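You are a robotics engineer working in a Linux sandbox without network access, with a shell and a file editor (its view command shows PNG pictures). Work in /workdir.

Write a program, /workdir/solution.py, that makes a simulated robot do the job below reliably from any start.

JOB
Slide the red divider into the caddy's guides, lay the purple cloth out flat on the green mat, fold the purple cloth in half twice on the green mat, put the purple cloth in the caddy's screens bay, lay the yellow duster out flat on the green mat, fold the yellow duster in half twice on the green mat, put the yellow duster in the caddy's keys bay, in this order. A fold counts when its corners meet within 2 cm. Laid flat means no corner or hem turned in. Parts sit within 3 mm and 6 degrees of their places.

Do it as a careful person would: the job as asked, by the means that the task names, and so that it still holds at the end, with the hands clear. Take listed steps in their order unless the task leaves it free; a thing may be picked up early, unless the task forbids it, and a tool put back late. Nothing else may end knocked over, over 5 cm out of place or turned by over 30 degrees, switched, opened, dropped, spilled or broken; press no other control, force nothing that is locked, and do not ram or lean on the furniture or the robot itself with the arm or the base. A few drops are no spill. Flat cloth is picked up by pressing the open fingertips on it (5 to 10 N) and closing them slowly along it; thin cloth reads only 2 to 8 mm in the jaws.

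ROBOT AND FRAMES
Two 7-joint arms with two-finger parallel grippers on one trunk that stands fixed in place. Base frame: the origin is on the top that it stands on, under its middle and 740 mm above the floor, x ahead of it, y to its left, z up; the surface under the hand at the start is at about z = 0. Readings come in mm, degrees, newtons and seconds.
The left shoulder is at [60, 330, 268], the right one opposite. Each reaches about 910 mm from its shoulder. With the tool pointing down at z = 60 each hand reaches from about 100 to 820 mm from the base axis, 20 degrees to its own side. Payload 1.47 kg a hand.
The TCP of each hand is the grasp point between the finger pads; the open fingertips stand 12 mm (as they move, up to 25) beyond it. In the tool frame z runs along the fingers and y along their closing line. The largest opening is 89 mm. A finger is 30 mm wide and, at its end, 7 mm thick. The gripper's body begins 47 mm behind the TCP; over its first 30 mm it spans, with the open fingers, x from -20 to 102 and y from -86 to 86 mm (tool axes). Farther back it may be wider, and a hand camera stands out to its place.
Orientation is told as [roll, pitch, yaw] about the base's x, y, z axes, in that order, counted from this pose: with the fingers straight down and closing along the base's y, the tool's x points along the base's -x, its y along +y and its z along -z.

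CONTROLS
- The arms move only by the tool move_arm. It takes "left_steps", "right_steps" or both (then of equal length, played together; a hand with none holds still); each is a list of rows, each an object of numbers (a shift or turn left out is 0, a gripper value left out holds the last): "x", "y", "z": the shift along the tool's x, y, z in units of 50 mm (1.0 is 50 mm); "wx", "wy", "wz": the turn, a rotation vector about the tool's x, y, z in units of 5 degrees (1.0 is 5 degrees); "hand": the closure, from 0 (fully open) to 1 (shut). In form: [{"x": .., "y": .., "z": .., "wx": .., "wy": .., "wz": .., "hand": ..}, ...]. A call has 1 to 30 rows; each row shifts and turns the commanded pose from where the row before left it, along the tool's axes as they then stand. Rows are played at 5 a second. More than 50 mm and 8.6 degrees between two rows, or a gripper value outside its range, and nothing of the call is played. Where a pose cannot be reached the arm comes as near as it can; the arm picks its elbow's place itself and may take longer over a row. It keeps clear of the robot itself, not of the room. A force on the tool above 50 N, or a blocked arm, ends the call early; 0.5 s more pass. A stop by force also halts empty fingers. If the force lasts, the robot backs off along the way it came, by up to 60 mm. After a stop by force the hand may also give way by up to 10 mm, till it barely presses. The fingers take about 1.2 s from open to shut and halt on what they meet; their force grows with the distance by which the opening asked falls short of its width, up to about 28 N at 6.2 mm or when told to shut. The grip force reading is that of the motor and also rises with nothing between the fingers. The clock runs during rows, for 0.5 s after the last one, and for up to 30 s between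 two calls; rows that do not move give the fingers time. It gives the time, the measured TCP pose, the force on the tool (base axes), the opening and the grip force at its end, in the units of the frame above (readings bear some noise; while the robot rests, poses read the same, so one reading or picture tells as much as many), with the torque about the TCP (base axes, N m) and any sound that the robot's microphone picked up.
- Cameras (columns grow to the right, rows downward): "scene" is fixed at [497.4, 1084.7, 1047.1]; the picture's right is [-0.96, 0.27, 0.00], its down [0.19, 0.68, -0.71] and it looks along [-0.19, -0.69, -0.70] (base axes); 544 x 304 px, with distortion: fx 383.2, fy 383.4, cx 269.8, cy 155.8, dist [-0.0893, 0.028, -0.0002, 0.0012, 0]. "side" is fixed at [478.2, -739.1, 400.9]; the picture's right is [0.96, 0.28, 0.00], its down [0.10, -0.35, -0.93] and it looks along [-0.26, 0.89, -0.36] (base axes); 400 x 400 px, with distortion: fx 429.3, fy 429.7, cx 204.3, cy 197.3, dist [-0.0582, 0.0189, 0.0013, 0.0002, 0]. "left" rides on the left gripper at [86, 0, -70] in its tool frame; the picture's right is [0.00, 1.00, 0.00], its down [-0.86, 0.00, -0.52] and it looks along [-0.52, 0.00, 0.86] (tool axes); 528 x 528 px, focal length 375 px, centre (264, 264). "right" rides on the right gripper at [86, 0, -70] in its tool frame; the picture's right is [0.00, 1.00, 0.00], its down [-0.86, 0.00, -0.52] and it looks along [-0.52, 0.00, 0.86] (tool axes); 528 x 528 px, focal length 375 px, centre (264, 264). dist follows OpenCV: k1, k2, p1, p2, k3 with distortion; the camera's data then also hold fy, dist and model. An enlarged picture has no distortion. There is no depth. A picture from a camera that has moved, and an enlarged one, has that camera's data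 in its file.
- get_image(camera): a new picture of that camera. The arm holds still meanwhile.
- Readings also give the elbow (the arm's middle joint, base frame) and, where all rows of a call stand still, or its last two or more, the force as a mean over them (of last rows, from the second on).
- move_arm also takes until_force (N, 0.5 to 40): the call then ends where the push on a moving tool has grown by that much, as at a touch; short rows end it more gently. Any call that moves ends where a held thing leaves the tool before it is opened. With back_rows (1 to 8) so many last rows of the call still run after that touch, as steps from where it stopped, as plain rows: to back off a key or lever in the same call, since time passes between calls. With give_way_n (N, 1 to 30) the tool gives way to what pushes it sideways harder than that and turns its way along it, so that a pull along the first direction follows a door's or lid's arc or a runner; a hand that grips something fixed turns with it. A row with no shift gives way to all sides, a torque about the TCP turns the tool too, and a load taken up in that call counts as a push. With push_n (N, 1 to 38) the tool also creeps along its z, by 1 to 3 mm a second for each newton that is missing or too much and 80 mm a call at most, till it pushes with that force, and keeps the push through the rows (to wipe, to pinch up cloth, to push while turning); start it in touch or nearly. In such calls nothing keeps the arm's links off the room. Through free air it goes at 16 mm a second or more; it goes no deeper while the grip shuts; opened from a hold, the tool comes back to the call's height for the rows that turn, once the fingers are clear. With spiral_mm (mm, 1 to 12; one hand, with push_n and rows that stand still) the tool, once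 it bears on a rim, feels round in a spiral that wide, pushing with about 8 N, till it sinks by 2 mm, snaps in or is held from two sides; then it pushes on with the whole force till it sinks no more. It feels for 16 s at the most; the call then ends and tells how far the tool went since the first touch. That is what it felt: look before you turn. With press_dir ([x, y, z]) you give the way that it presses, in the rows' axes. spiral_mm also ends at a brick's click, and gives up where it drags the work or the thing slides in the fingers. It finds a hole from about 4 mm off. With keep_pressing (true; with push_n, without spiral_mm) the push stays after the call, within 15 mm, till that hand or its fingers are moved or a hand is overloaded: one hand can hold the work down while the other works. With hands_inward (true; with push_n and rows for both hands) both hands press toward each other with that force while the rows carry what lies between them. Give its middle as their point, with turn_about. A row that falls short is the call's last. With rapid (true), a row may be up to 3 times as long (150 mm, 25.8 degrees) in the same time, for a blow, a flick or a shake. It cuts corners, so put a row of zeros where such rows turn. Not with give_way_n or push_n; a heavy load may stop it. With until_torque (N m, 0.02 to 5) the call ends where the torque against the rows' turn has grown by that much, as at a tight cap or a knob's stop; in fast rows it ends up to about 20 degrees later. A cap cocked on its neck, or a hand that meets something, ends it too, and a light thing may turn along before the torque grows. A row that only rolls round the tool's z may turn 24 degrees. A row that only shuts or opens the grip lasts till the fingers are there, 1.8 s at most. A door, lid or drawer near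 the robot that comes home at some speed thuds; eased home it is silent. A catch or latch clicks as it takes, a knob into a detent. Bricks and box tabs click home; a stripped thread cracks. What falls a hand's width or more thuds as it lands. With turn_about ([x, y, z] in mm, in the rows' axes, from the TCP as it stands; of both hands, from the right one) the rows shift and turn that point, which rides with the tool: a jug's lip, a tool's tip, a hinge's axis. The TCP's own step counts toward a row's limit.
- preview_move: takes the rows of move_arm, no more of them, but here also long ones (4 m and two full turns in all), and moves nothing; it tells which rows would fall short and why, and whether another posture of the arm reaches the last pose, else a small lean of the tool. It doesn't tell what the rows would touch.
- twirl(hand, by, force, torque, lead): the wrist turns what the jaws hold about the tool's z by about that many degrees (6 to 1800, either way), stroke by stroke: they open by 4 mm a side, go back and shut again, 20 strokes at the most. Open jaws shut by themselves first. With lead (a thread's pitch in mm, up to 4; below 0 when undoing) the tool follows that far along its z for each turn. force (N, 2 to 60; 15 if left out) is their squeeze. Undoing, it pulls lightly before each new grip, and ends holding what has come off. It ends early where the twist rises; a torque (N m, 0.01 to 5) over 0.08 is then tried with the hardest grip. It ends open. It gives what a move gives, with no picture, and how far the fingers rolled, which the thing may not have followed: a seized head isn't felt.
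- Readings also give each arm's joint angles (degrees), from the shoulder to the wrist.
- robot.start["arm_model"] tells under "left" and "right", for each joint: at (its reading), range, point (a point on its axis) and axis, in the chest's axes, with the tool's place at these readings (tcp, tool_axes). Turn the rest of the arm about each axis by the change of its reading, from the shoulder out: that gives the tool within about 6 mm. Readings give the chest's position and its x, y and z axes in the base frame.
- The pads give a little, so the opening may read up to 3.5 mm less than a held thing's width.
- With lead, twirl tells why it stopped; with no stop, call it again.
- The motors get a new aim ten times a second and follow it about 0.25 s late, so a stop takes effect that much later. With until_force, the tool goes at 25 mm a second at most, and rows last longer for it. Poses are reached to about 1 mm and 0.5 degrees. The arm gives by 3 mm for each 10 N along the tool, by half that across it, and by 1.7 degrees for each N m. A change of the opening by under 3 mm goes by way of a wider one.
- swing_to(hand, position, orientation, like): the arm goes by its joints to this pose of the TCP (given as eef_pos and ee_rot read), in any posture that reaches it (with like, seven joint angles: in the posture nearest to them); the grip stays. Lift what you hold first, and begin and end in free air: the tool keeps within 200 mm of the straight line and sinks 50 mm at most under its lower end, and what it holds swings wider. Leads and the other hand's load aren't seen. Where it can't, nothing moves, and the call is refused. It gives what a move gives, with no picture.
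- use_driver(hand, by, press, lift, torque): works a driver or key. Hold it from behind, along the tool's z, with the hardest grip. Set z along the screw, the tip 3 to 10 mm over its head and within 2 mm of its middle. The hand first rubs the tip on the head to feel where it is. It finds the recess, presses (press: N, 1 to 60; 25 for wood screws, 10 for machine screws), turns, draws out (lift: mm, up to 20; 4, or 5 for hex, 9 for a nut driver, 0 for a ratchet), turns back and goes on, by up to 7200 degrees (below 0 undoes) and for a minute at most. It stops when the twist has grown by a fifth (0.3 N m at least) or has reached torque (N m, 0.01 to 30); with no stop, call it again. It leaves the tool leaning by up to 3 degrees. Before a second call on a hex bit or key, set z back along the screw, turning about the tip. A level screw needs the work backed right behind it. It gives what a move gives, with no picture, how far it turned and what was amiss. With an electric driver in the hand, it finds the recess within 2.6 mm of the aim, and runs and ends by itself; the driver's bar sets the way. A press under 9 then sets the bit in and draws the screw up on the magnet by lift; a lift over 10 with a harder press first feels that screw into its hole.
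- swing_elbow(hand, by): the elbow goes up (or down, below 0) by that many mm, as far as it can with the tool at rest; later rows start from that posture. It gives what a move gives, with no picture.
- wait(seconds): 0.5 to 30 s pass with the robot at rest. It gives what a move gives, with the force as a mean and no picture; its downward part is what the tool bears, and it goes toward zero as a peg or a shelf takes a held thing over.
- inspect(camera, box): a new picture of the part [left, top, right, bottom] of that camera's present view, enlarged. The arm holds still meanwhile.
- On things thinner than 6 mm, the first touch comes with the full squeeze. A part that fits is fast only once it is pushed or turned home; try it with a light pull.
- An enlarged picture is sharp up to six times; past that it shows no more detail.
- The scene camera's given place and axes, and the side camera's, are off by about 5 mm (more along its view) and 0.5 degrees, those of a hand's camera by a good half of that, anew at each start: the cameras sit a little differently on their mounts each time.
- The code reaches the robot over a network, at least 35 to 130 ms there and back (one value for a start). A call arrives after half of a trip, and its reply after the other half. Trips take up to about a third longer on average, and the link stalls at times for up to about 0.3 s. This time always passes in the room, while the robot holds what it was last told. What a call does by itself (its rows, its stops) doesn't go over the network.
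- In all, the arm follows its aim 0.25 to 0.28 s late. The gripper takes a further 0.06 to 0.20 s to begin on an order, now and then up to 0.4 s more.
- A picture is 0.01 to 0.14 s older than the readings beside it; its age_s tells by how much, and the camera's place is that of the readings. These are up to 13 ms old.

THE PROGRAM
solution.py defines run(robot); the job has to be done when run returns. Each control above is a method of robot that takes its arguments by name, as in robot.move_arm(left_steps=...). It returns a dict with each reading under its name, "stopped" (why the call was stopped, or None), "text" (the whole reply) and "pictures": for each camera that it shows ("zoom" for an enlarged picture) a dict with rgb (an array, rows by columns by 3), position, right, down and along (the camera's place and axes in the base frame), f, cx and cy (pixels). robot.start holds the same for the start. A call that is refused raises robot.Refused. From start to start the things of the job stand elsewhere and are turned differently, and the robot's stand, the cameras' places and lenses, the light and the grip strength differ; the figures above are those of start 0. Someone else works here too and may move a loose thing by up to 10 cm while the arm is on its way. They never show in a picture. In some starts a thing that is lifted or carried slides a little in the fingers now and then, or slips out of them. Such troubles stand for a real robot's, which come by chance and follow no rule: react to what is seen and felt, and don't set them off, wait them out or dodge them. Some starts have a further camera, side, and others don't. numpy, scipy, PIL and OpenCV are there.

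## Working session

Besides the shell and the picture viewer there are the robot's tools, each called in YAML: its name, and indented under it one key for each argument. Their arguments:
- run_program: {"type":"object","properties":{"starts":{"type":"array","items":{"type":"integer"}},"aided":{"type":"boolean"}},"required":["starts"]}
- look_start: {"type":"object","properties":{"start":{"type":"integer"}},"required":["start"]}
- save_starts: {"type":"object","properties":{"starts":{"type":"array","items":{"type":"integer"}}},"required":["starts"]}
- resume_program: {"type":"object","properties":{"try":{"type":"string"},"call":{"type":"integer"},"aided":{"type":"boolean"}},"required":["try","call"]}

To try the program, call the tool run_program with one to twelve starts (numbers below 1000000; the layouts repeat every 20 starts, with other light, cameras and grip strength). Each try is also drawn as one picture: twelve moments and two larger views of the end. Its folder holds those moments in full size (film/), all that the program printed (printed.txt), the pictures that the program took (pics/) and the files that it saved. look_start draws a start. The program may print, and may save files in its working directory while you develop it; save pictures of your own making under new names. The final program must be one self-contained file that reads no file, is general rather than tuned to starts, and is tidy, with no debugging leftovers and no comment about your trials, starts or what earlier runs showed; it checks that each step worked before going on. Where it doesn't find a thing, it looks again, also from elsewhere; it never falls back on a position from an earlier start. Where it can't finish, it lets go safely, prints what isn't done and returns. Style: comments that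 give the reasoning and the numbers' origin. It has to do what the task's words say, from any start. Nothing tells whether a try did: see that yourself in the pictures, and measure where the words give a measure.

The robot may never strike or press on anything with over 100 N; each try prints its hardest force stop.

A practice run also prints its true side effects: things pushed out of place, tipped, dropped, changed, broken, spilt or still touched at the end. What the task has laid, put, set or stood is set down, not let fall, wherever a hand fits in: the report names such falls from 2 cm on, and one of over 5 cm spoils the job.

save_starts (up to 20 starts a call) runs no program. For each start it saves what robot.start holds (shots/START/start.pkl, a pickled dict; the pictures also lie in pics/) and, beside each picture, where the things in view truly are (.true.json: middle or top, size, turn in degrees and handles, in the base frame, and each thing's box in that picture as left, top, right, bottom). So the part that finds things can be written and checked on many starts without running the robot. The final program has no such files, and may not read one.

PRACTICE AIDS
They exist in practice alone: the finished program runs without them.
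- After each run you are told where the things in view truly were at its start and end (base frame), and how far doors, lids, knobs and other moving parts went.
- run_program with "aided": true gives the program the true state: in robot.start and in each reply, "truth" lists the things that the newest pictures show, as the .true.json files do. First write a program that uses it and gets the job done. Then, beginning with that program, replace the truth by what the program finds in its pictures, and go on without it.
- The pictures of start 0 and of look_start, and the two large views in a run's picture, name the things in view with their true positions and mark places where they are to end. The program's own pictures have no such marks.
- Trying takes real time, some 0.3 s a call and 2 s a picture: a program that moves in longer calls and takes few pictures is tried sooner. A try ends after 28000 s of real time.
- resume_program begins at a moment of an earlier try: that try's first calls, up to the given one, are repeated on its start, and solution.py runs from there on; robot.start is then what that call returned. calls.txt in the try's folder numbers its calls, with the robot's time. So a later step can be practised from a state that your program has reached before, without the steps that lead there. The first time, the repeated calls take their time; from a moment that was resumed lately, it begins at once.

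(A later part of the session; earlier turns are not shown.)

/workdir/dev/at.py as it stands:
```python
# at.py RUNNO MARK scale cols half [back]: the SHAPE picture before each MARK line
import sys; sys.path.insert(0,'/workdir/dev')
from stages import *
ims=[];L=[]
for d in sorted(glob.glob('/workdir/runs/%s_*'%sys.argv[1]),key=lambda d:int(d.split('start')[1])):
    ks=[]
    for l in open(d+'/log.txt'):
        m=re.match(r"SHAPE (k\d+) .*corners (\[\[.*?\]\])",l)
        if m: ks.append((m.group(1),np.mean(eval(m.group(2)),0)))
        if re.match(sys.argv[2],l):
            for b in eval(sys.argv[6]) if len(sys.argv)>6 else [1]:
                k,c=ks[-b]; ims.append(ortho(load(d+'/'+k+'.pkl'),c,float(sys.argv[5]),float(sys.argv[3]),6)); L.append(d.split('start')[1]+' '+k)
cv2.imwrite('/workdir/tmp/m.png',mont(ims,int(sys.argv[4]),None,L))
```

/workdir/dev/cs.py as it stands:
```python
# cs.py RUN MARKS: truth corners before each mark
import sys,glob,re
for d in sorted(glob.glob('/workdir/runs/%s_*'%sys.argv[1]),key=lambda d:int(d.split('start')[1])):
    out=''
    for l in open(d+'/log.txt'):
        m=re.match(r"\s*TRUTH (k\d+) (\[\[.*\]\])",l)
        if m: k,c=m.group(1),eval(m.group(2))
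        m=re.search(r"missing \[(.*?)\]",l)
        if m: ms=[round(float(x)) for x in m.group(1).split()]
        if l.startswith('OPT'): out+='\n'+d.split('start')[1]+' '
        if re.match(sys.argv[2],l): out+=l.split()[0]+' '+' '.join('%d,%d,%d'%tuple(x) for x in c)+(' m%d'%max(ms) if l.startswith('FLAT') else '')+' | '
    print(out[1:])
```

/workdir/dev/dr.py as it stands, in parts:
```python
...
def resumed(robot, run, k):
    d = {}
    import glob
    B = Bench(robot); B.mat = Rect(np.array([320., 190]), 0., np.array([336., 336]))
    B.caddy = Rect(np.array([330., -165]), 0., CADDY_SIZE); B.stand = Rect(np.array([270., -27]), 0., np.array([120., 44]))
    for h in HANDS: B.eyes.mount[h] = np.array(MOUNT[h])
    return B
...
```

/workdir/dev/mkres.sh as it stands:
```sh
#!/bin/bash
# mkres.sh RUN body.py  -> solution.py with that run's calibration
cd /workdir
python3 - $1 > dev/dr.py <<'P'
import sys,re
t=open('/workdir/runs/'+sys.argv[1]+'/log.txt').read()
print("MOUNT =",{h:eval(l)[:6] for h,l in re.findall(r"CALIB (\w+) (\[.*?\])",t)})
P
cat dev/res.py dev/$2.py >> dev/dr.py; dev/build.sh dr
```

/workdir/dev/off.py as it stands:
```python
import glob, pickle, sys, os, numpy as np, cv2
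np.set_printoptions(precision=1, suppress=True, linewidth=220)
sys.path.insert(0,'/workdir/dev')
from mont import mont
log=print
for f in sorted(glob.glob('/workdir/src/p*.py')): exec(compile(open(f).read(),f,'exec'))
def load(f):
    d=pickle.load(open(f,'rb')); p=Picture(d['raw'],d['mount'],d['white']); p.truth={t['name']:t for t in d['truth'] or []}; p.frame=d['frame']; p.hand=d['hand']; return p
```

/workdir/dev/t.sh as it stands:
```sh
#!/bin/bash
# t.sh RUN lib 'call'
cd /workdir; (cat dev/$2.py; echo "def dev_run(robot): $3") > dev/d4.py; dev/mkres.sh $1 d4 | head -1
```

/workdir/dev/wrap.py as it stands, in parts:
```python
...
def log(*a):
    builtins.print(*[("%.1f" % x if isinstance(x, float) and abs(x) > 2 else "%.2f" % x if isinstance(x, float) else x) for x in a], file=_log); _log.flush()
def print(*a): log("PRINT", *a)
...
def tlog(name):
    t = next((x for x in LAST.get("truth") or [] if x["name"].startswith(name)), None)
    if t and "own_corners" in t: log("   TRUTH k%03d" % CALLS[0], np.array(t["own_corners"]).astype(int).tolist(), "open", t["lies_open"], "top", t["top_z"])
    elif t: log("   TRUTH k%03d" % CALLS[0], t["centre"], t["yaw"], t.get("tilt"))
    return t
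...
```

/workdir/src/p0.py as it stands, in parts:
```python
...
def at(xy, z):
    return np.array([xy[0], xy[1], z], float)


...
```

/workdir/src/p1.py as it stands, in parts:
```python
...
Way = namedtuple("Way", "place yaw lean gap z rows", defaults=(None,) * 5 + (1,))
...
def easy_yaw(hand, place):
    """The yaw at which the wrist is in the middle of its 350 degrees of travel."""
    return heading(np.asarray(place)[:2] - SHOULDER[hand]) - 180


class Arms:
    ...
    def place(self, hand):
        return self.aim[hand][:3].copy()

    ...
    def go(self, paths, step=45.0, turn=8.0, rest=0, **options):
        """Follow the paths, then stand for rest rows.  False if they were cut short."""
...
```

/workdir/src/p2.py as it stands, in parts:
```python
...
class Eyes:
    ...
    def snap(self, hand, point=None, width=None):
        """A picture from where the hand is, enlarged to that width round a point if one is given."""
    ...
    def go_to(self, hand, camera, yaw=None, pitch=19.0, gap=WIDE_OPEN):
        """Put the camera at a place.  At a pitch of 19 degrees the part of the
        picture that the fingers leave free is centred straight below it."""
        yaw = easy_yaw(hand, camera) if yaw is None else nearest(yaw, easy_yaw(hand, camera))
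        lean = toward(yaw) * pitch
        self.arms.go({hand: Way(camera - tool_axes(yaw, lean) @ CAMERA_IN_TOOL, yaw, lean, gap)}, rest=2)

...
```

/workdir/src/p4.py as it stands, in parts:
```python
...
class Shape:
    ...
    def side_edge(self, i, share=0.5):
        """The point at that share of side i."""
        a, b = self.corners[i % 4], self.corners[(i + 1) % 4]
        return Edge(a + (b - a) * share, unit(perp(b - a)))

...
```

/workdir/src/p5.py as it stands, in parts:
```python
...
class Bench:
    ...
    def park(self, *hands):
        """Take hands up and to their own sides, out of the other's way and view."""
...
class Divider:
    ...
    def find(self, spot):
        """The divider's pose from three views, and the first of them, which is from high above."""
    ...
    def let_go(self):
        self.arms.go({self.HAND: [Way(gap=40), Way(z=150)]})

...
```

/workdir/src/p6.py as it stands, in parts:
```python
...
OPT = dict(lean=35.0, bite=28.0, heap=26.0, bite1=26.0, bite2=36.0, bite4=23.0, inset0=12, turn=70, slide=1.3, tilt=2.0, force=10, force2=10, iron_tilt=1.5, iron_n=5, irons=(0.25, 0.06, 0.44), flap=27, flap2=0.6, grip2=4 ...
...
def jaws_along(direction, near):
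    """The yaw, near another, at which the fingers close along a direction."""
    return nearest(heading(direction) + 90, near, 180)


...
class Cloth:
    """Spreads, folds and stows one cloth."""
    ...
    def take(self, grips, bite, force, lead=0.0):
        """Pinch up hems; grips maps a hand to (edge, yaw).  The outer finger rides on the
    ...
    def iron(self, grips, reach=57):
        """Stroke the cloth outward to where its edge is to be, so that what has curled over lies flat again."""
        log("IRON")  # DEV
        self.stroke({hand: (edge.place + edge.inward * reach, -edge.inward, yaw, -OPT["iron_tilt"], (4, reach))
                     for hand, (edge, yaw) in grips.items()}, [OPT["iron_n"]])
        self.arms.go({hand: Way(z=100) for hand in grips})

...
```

```bash
cd /workdir && cat > dev/cj.py <<'E'
# corner nearest to the left hand, in its frame, at the first TRAIL
import sys,glob,re,numpy as np
for d in sorted(glob.glob('/workdir/runs/%s_*'%sys.argv[1]),key=lambda d:int(d.split('start')[1])):
    out=[];n=9
    for l in open(d+'/log.txt'):
        m=re.search(r" l \[(.*?)\] e.*? o([\d.]+)",l)
        if m and 'mv#' in l: P=np.array(m.group(1).split(),float); g=float(m.group(2))
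        if l.startswith('DRAG'): n=0
        m=re.match(r"\s*TRUTH (k\d+) (\[\[.*\]\])",l)
        if m and n<1:
            n+=1; c=np.array(eval(m.group(2)),float); k=c[np.argmin(np.linalg.norm(c-P[:3],axis=1))]-P[:3]
            a=np.radians(P[3]); out.append("cam%3.0f side%3.0f up%3.0f g%.1f"%(-k[0]*np.cos(a)-k[1]*np.sin(a),-k[0]*np.sin(a)+k[1]*np.cos(a),k[2]+25,g))
    print(d.split('start')[1],' | '.join(out))
E
python3 dev/cj.py 048; python3 dev/cj.py 044
```

```text
0 cam  9 side -0 up 12 g1.6 | cam 16 side  1 up  0 g2.2
1 cam 10 side  0 up 11 g1.6 | cam 20 side  1 up  2 g2.0
2 cam 10 side -0 up 12 g1.5 | cam 16 side  1 up  1 g1.8
3 cam  6 side  0 up 14 g1.6 | cam 17 side  0 up  0 g2.3
4 cam 75 side-14 up-309 g88.8 | cam  7 side -1 up 13 g1.9 | cam 17 side  1 up  1 g1.9
5 cam 11 side  0 up 11 g1.5 | cam 18 side -0 up  1 g2.1 | cam-11 side 18 up -4 g2.1
6 cam 12 side  0 up 11 g1.8 | cam 18 side  1 up  1 g2.1
7 cam  4 side -0 up 18 g1.8
8 cam 14 side  0 up 12 g1.6 | cam 17 side  0 up  1 g1.9
9 cam 11 side -1 up  9 g1.7 | cam 17 side  1 up  0 g2.4
10 cam  9 side  0 up  9 g1.4 | cam 15 side -0 up  1 g2.3
11 cam 11 side  0 up 11 g1.8
20 cam 13 side  0 up 12 g1.8 | cam 11 side -1 up  1 g2.1
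21 cam 13 side  0 up 21 g1.6 | cam 10 side -0 up  1 g2.3 | cam  6 side  1 up 20 g1.5
22 cam  9 side -0 up  8 g2.4 | cam  9 side -0 up  1 g2.1
23 cam 11 side  0 up 12 g1.4 | cam 11 side -0 up  1 g2.4
24 cam 10 side -1 up 12 g1.6 | cam 10 side  0 up  1 g1.9
25 cam  9 side -0 up 11 g1.4 | cam  8 side  1 up  2 g2.3
26 cam 10 side  0 up 10 g1.6 | cam 11 side -0 up  1 g2.1
27 cam 15 side  0 up 12 g1.5 | cam 10 side  0 up  1 g1.9
28 cam 11 side -0 up 11 g1.6 | cam  8 side -0 up  1 g1.7
29 cam 14 side  0 up 10 g1.9 | cam  9 side  1 up  1 g2.2 | cam  6 side  0 up 18 g1.9
30 cam 11 side  0 up 12 g1.7 | cam 11 side -0 up  1 g2.4
31 cam 15 side  0 up  6 g2.0 | cam 13 side -1 up  0 g1.9
```

```bash
cd /workdir && python3 dev/cs.py 048 "FOLD2" | cut -c1-100 | paste - - ; python3 dev/at.py 048 "PEEK2|FOLD2|STOWED" 1.05 9 95; grep "mv#86" runs/048_start11/log.txt | rev | cut -c1-120 | rev; grep -B8 "NOTE part" runs/048_start11/log.txt | cut -c1-250
```

```text
0 FOLD2 329,304,11 329,312,3 341,313,16 362,266,6 | 	0 FOLD2 323,319,4 330,335,11 327,330,11 322,317,3 | 
1 FOLD2 324,318,7 323,316,3 337,331,18 328,335,3 | 	1 FOLD2 330,320,4 330,299,3 325,323,13 333,336,3 | 
2 FOLD2 325,319,3 334,326,4 319,166,3 324,318,3 | 	2 FOLD2 343,331,3 320,326,11 323,331,7 341,300,3 | 
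3 FOLD2 328,318,5 326,316,5 325,322,16 328,331,9 | 	3 
4 FOLD2 328,320,5 327,317,3 322,313,18 322,323,11 | 	4 FOLD2 326,317,3 330,336,14 326,331,13 325,316,3 | 
5 FOLD2 327,318,4 335,321,7 308,159,3 327,319,3 | 	5 
6 FOLD2 327,316,6 324,317,3 325,321,15 327,329,11 | 	6 FOLD2 338,322,4 357,327,12 319,328,9 330,321,5 | 
7 	8 FOLD2 325,318,3 333,332,8 330,327,10 326,320,3 | 
8 FOLD2 326,317,3 325,317,3 325,332,3 386,303,13 | 	9 FOLD2 327,317,7 328,315,3 329,323,16 330,326,8 | 
9 FOLD2 328,319,3 329,342,10 326,332,17 326,317,3 | 	10 FOLD2 325,316,3 348,334,7 321,310,3 327,322,3 | 
10 FOLD2 333,325,3 342,327,15 282,173,3 325,314,5 | 	11 
  mv#80 12 t=151.3 T=217 l [393.2 319.4 319.1 -90.   -0.    0.1] e[ 2.6  0.4 -0.9] F[ 0.6 -0.8 -0.4] o1.8 r [ 389.4   11.3  321.4 -269.9   -0.1    0.3] e[-1.1 -0.7  1.4] F[ 0.1 -0.4  0.1] o1.7   
  mv#81 6 t=153.2 T=223 l [391.1 334.8 317.9 -90.   -0.    0.2] e[ 0.5 -0.7 -1.2] F[ 0.1 -0.5  0.3] o1.8 r [ 391.7   -3.5  320.7 -269.9   -0.1    0.2] e[ 1.3  1.  -0.7] F[-0.4  0.9  0.1] o1.7 {'until_force': 2}  
SPAN 335.0 1.80 1.70
  mv#82 21 t=158.3 T=237 l [291.6 339.2  35.4 -90.   -0.1   0.1] e[ 1.  -3.3 -0.6] F[-0.8 -0.1  0.2] o1.8 r [ 291.6   33.7   36.1 -269.9   -0.2    0.3] e[1.1 1.2 0.1] F[ 0.1  0.8 -0.2] o1.7   
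  mv#83 5 t=160.3 T=244 r [ 294.6   35.2  109.2 -269.9   -0.4    0.1] e[ 4.1  2.7 -0.8] F[-0.1  0.8 -0.4] o13.4   
  mv#84 20 t=164.9 T=259 r [ 357.3   78.5  295.4 -125.8   -9.7  -15.9] e[ -7.2   9.1 -10.4] F[ -4.9  15.7 -15. ] o84.2   SHORT t: 164.9 | left_eef_pos: [298.2, 335.8, 42.8] | left_ee_rot: [1.2, -1.2, -90.4] | left_contact_force: [4.0, -15.6, 15.5] | 
   TRUTH k085 [[318, 131, 72], [379, 59, 285], [407, 174, 98], [299, 350, 30]] open 0.33 top 292.0
SHAPE k085
NOTE partbash: rev: command not found
bash: rev: command not found
```

View /workdir/tmp/m.png

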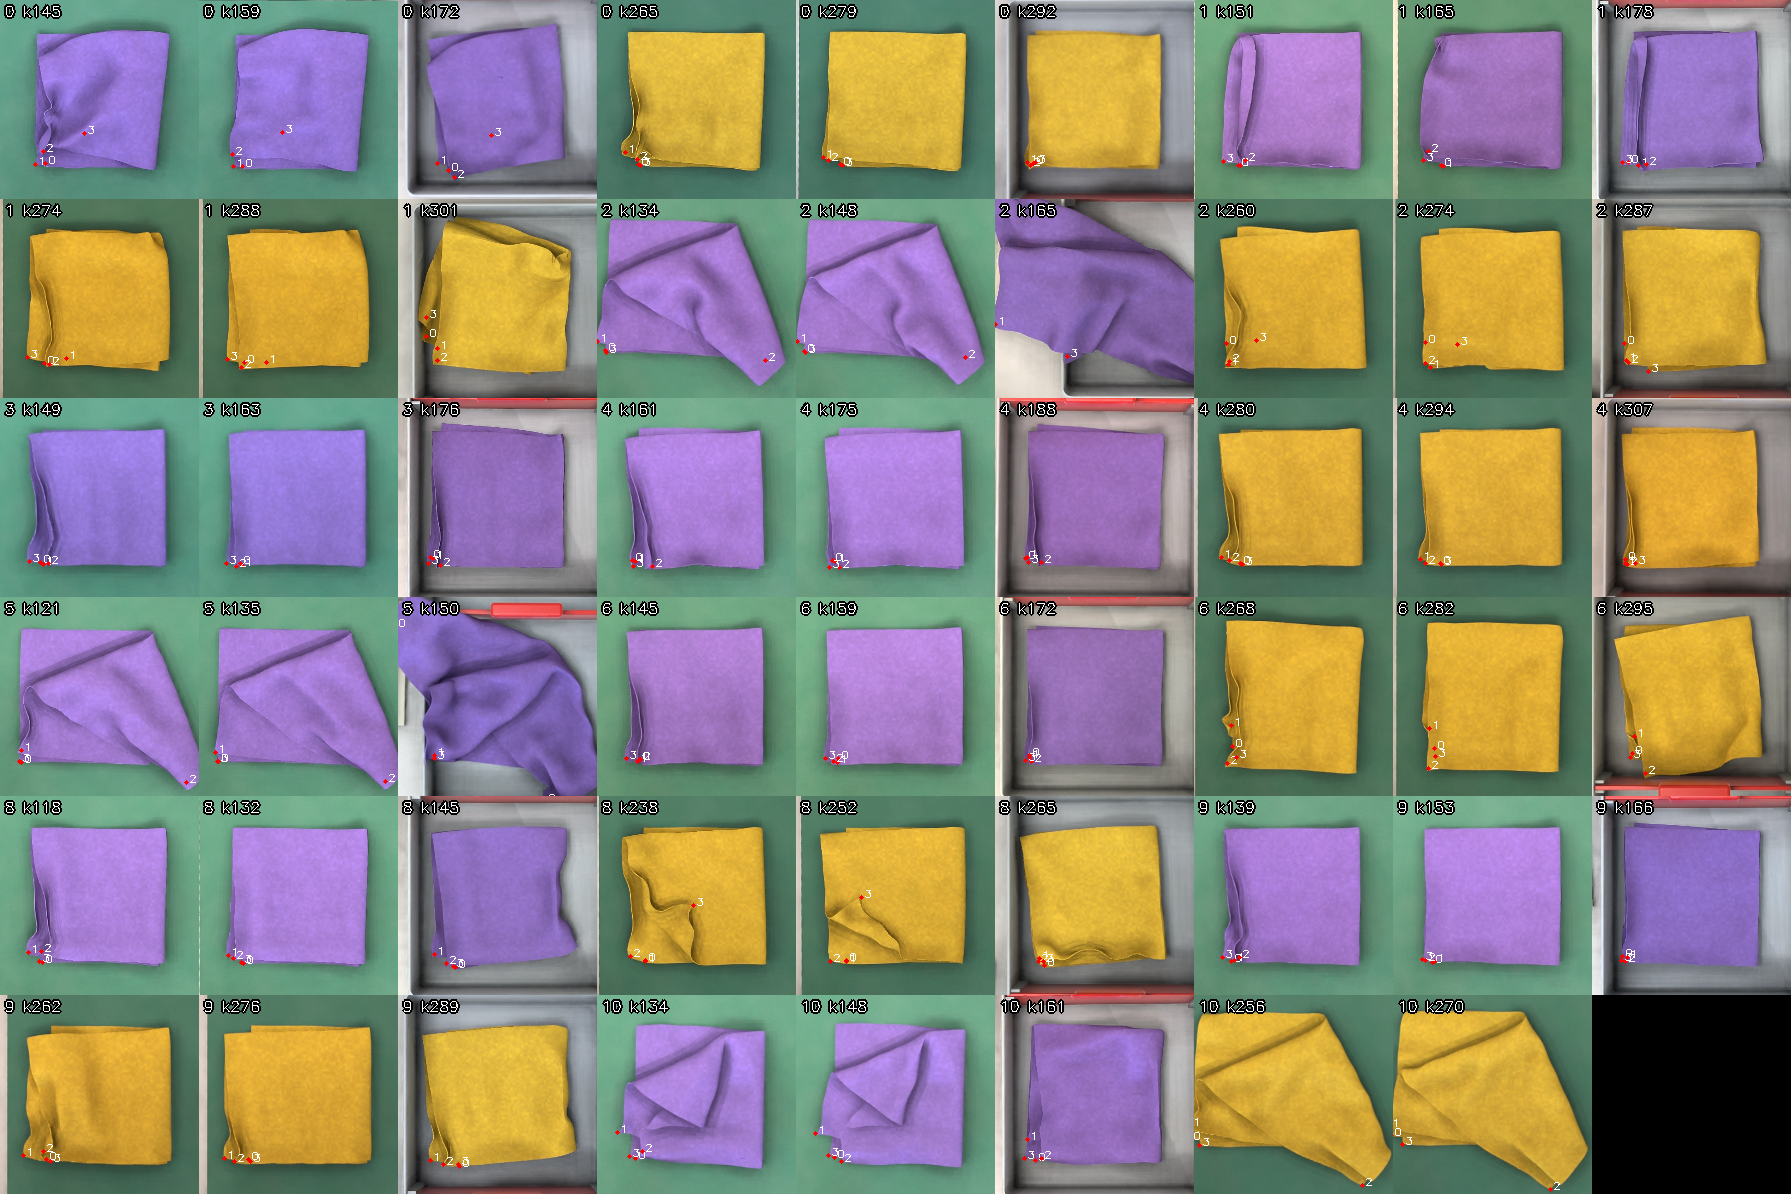

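```bash
cd /workdir && python3 dev/cs.py 048 "FLAT|FOLD1" | sed 's/FLAT //; s/FOLD1 //'; python3 dev/at.py 048 "FLAT|FOLD1" 0.75 8 145
```

```text
0 219,284,13 471,283,10 472,39,6 217,30,3 m4 | 332,299,20 330,312,3 327,60,3 330,98,6 | 
0 220,297,3 222,42,3 472,39,10 475,292,5 m5 | 322,318,4 324,66,4 325,65,4 322,317,3 | 
1 222,287,11 472,286,10 468,41,17 219,32,3 m5 | 325,316,17 325,316,3 326,66,3 326,62,9 | 
1 221,297,8 472,293,11 469,45,13 220,45,12 m4 | 326,319,9 331,298,7 321,72,3 329,72,15 | 
2 224,286,3 229,29,7 470,42,3 472,294,7 m6 | 324,316,4 328,62,16 330,64,12 324,318,3 | 
2 212,290,3 222,32,3 470,41,7 469,294,3 m6 | 339,322,4 330,69,3 333,58,7 343,300,3 | 
3 221,292,9 476,292,6 473,41,9 221,38,3 m2 | 327,313,16 327,313,11 330,62,3 330,61,4 | 
3 
4 221,287,9 474,288,13 472,39,14 226,41,6 m4 | 327,317,12 328,317,3 327,64,3 327,71,8 | 
4 217,293,3 222,36,3 473,42,8 475,295,4 m2 | 326,317,3 325,63,6 327,62,6 325,316,3 | 
5 219,282,3 233,32,8 471,40,3 473,295,7 m5 | 326,317,3 332,68,11 329,65,13 327,319,3 | 
5 
6 217,289,10 468,293,13 466,39,12 216,35,3 m3 | 328,314,14 325,317,3 325,66,3 325,62,4 | 
6 220,289,3 223,31,3 474,35,12 471,284,3 m5 | 341,322,5 342,66,6 313,70,3 331,319,9 | 
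7 
8 227,288,3 231,32,3 482,43,3 480,292,8 m5 | 324,316,3 328,63,7 327,68,6 326,320,3 | 
8 472,291,5 219,278,3 224,41,11 477,37,3 m5 | 327,316,4 326,308,6 327,68,12 325,62,7 | 
9 219,284,13 468,284,14 473,34,12 221,31,3 m3 | 329,313,20 329,314,3 329,61,3 328,62,7 | 
9 219,287,3 225,33,3 476,34,8 472,288,13 m3 | 328,320,3 327,65,7 328,63,7 327,317,3 | 
10 237,285,3 233,33,16 475,40,3 476,292,6 m5 | 324,312,3 352,68,32 340,73,16 327,322,3 | 
10 221,293,3 227,37,3 473,36,8 474,287,3 m8 | 332,323,3 326,68,3 327,62,3 325,314,6 | 
11 
```

View /workdir/tmp/m.png

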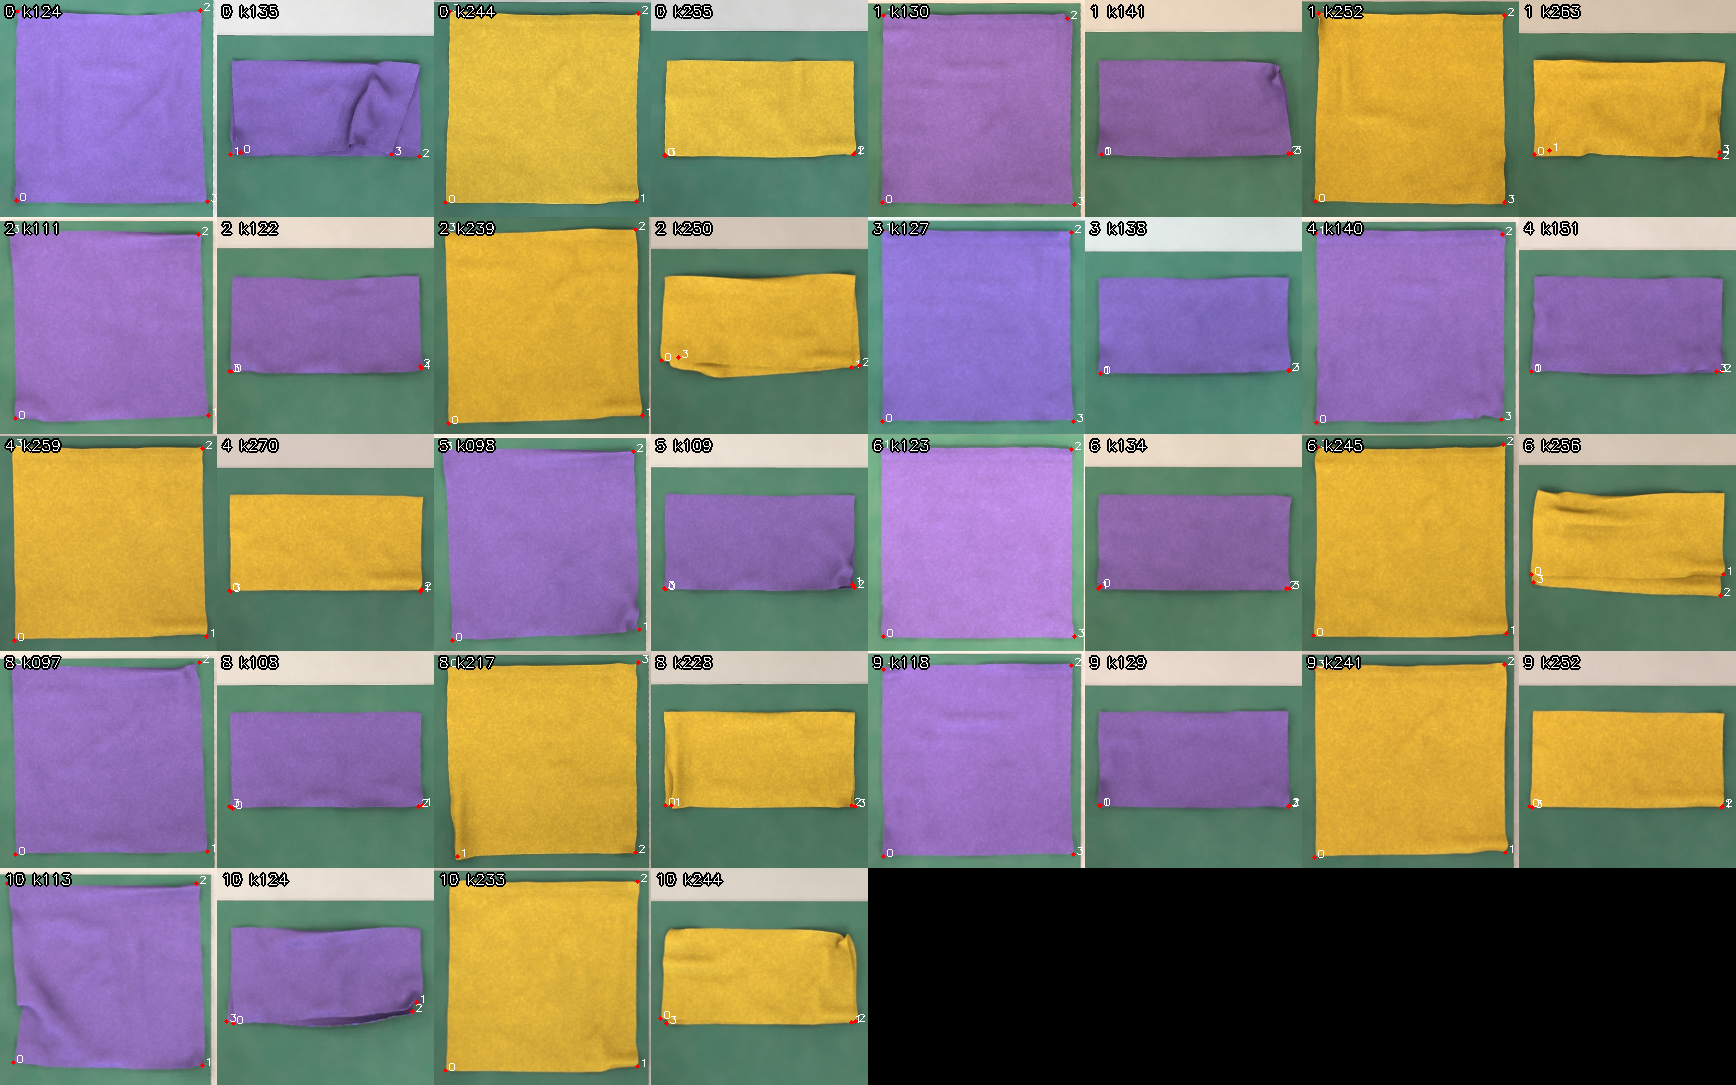

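```bash
cd /workdir && cat > dev/cr.py <<'E'
def crease(robot, conds, colour="purple"):
    B = resumed(robot, 0, 0); A = B.arms; h = "right"; C = Cloth(B, colour, colour)
    p = C.find(C.home); B.park("left")
    es = []
    for i, (bite, hold, tilt) in enumerate(conds):
        e = p.side_edge(i, 12 / 252); yaw = jaws_along(e.inward, easy_yaw(h, e.place)); es.append((e, yaw))
        OPT["tilt"] = tilt
        log("NOTE", e.place, bite, hold); C.take({h: (e, yaw)}, bite, 10)
        B.eyes.snap(h, A.place(h) - (0, 0, 20), 90); tlog(colour); log("JAWS k%03d" % CALLS[0], A.place(h))
        for _ in range(hold): robot.wait(seconds=15)
        A.go({h: Way(z=34)}); C.let_go(h)
    def see(): B.eyes.go_to(h, at(C.home, 400), -180); B.eyes.snap(h, at(C.home, 0), 330); tlog(colour); log("SHAPE k%03d" % CALLS[0])
    see(); robot.wait(seconds=30); see()
    for g in es: C.iron({h: g})
    see(); robot.wait(seconds=30); see()
E
dev/t.sh 048_start8 cr 'crease(robot, [(26,0,2),(26,3,2),(16,0,2),(20,0,2)])'
```

```text
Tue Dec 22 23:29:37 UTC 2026Exception ignored on flushing sys.stdout:
BrokenPipeError: [Errno 32] Broken pipe
```

resume_program:
  try: "048_start8"
  call: 97
  aided: true

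```text
start 8: the program ran to its end; ended at 419 s after 69 calls; force stops 0; side effects: none; picture: runs/049_start8/film.png
truly, at the start (base frame, mm): red divider middle [296.0, -26.0, 34.0], turned -5.0 degrees; purple cloth middle [249.0, 497.0, 20.0], its own corners [[263.0, 506.0, 1.0], [242.0, 410.0, 1.0], [243.0, 420.0, 2.0], [193.0, 580.0, 1.0]], 21% lying open; green mat top [320.0, 190.0, 2.0], turned 90.0 degrees; caddy's screens bay top [240.0, -165.0, 4.0], turned -90.0 degrees; yellow duster middle [456.0, 494.0, 20.0], its own corners [[497.0, 484.0, 1.0], [463.0, 382.0, 1.0], [393.0, 466.0, 38.0], [493.0, 584.0, 1.0]], 28% lying open; caddy's keys bay top [420.0, -165.0, 4.0], turned -90.0 degrees; divider stand middle [296.0, -26.0, 11.0], turned -5.0 degrees; cleaning caddy middle [330.0, -165.0, 23.0], turned -90.0 degrees
truly, at the end (base frame, mm): red divider middle [331.0, -164.0, 33.0], turned 90.0 degrees; purple cloth middle [358.0, 161.0, 4.0], its own corners [[239.0, 285.0, 3.0], [236.0, 35.0, 3.0], [487.0, 44.0, 3.0], [478.0, 291.0, 7.0]], 94% lying open; green mat top [320.0, 190.0, 2.0], turned 90.0 degrees; caddy's screens bay top [240.0, -165.0, 4.0], turned -90.0 degrees; yellow duster middle [456.0, 494.0, 20.0], its own corners [[497.0, 484.0, 1.0], [463.0, 382.0, 1.0], [393.0, 466.0, 38.0], [493.0, 584.0, 1.0]], 28% lying open; caddy's keys bay top [420.0, -165.0, 4.0], turned -90.0 degrees; divider stand middle [296.0, -27.0, 11.0], turned -4.0 degrees; cleaning caddy middle [330.0, -165.0, 23.0], turned -90.0 degrees
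```

```bash
cd /workdir; grep -E "TRUTH|NOTE|TAKE|JAWS|EXC|Error" runs/049*/log.txt; python3 dev/stages.py 1.1 4 runs/049*:1:5
```

```text
   TRUTH k004 [[227, 288, 3], [231, 32, 3], [482, 43, 3], [480, 292, 8]] open 0.97 top 12.0
NOTE [467.4 292.6] 26 0
   TRUTH k007 [[227, 288, 3], [231, 32, 3], [482, 43, 3], [480, 292, 8]] open 0.97 top 12.0
JAWS k007 [458.7 251.9 144.9]
NOTE [228.7 275. ] 26 3
TAKE 26 {'right': 2.1}
   TRUTH k015 [[257, 287, 11], [230, 33, 3], [482, 43, 3], [480, 292, 8]] open 0.94 top 23.0
JAWS k015 [256.5 274.3  35.8]
NOTE [239.8  33.6] 16 0
TAKE 16 {'right': 0.6}
TAKE 23 {'right': 0.0}
   TRUTH k033 [[240, 285, 3], [228, 50, 3], [478, 39, 3], [480, 292, 8]] open 0.94 top 16.0
JAWS k033 [239.   56.2 110. ]
NOTE [474.7  53.9] 20 0
TAKE 20 {'right': 2.1}
   TRUTH k041 [[240, 285, 3], [228, 47, 3], [454, 43, 20], [483, 288, 7]] open 0.92 top 22.0
JAWS k041 [454.8  55.2  36.2]
   TRUTH k045 [[240, 285, 3], [228, 47, 3], [476, 40, 4], [483, 288, 7]] open 0.94 top 15.0
   TRUTH k048 [[240, 285, 3], [228, 47, 3], [476, 40, 4], [483, 288, 7]] open 0.94 top 15.0
   TRUTH k066 [[239, 285, 3], [236, 35, 3], [487, 44, 3], [478, 291, 7]] open 0.94 top 16.0
   TRUTH k069 [[239, 285, 3], [236, 35, 3], [487, 44, 3], [478, 291, 7]] open 0.94 top 16.0Traceback (most recent call last):
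  File "/workdir/dev/stages.py", line 18, in <module>
    txt=open(d+'/log.txt').read()
        ~~~~^^^^^^^^^^^^^^
FileNotFoundError: [Errno 2] No such file or directory: 'runs/049*/log.txt'
```

View /workdir/tmp/m.png

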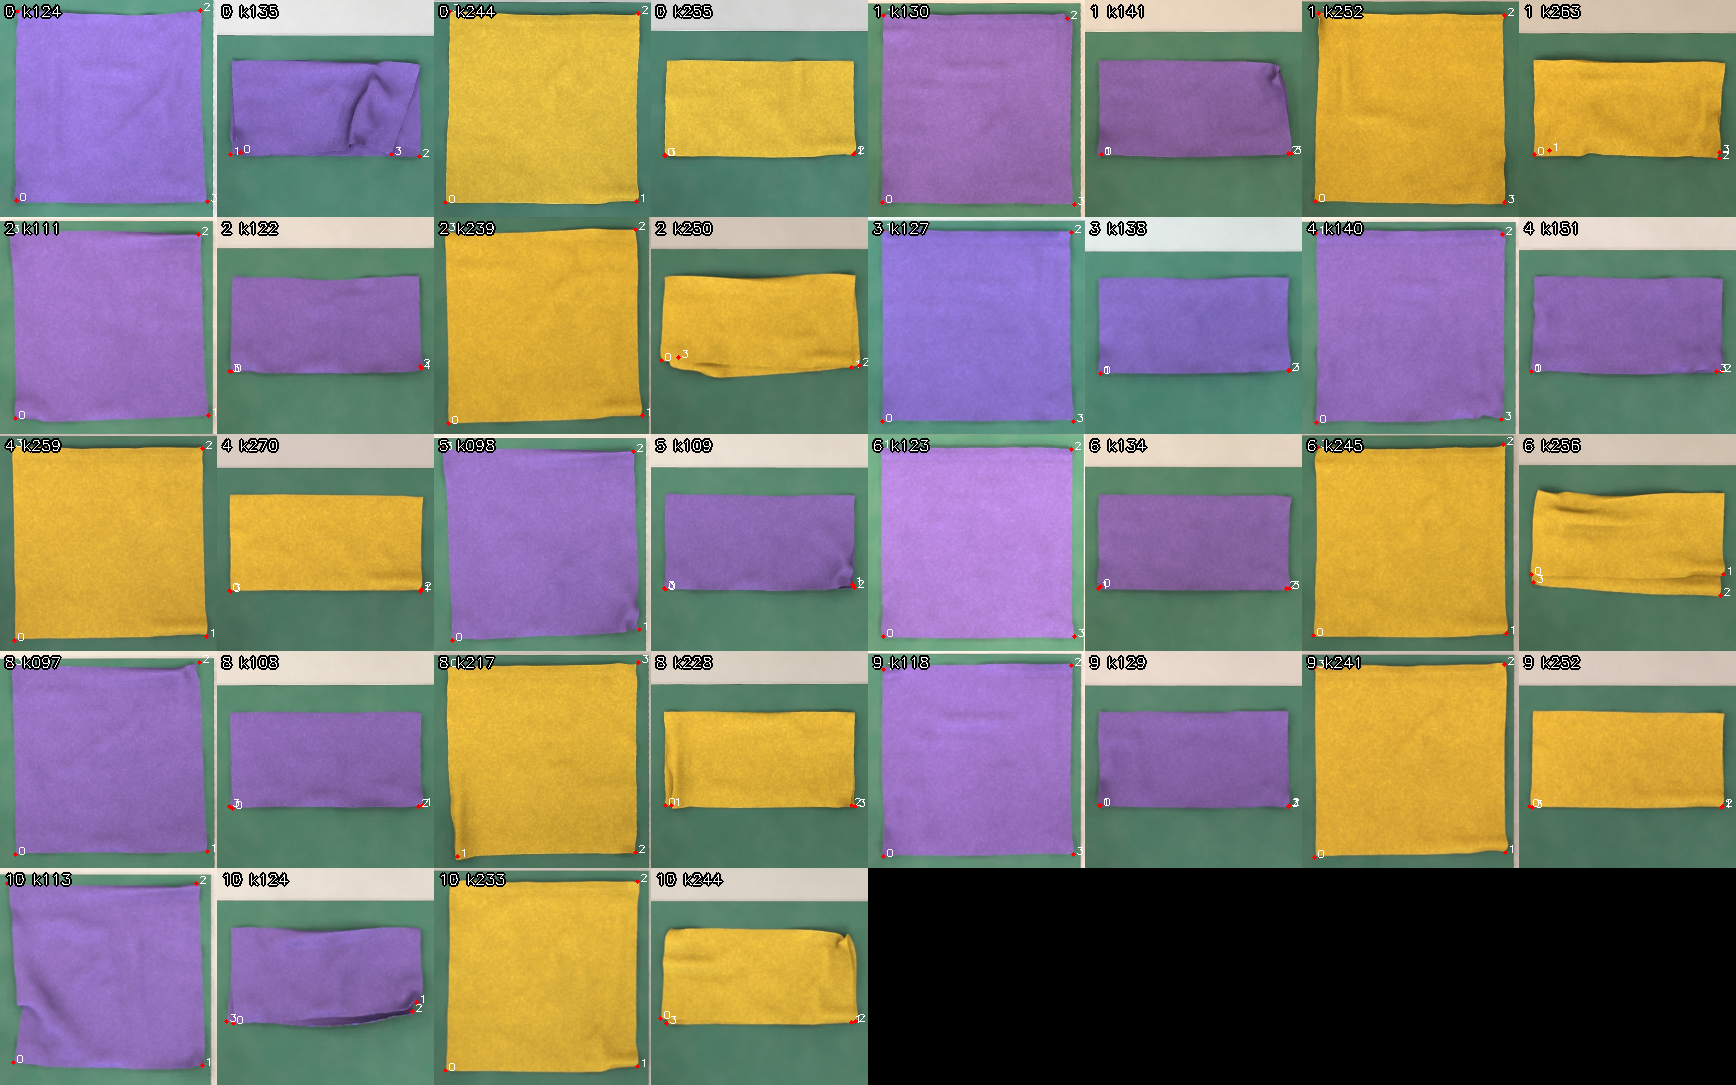

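```bash
cd /workdir && python3 dev/stages.py 1.0 2 runs/049_start8:2:4
```

```text
(no output)
```

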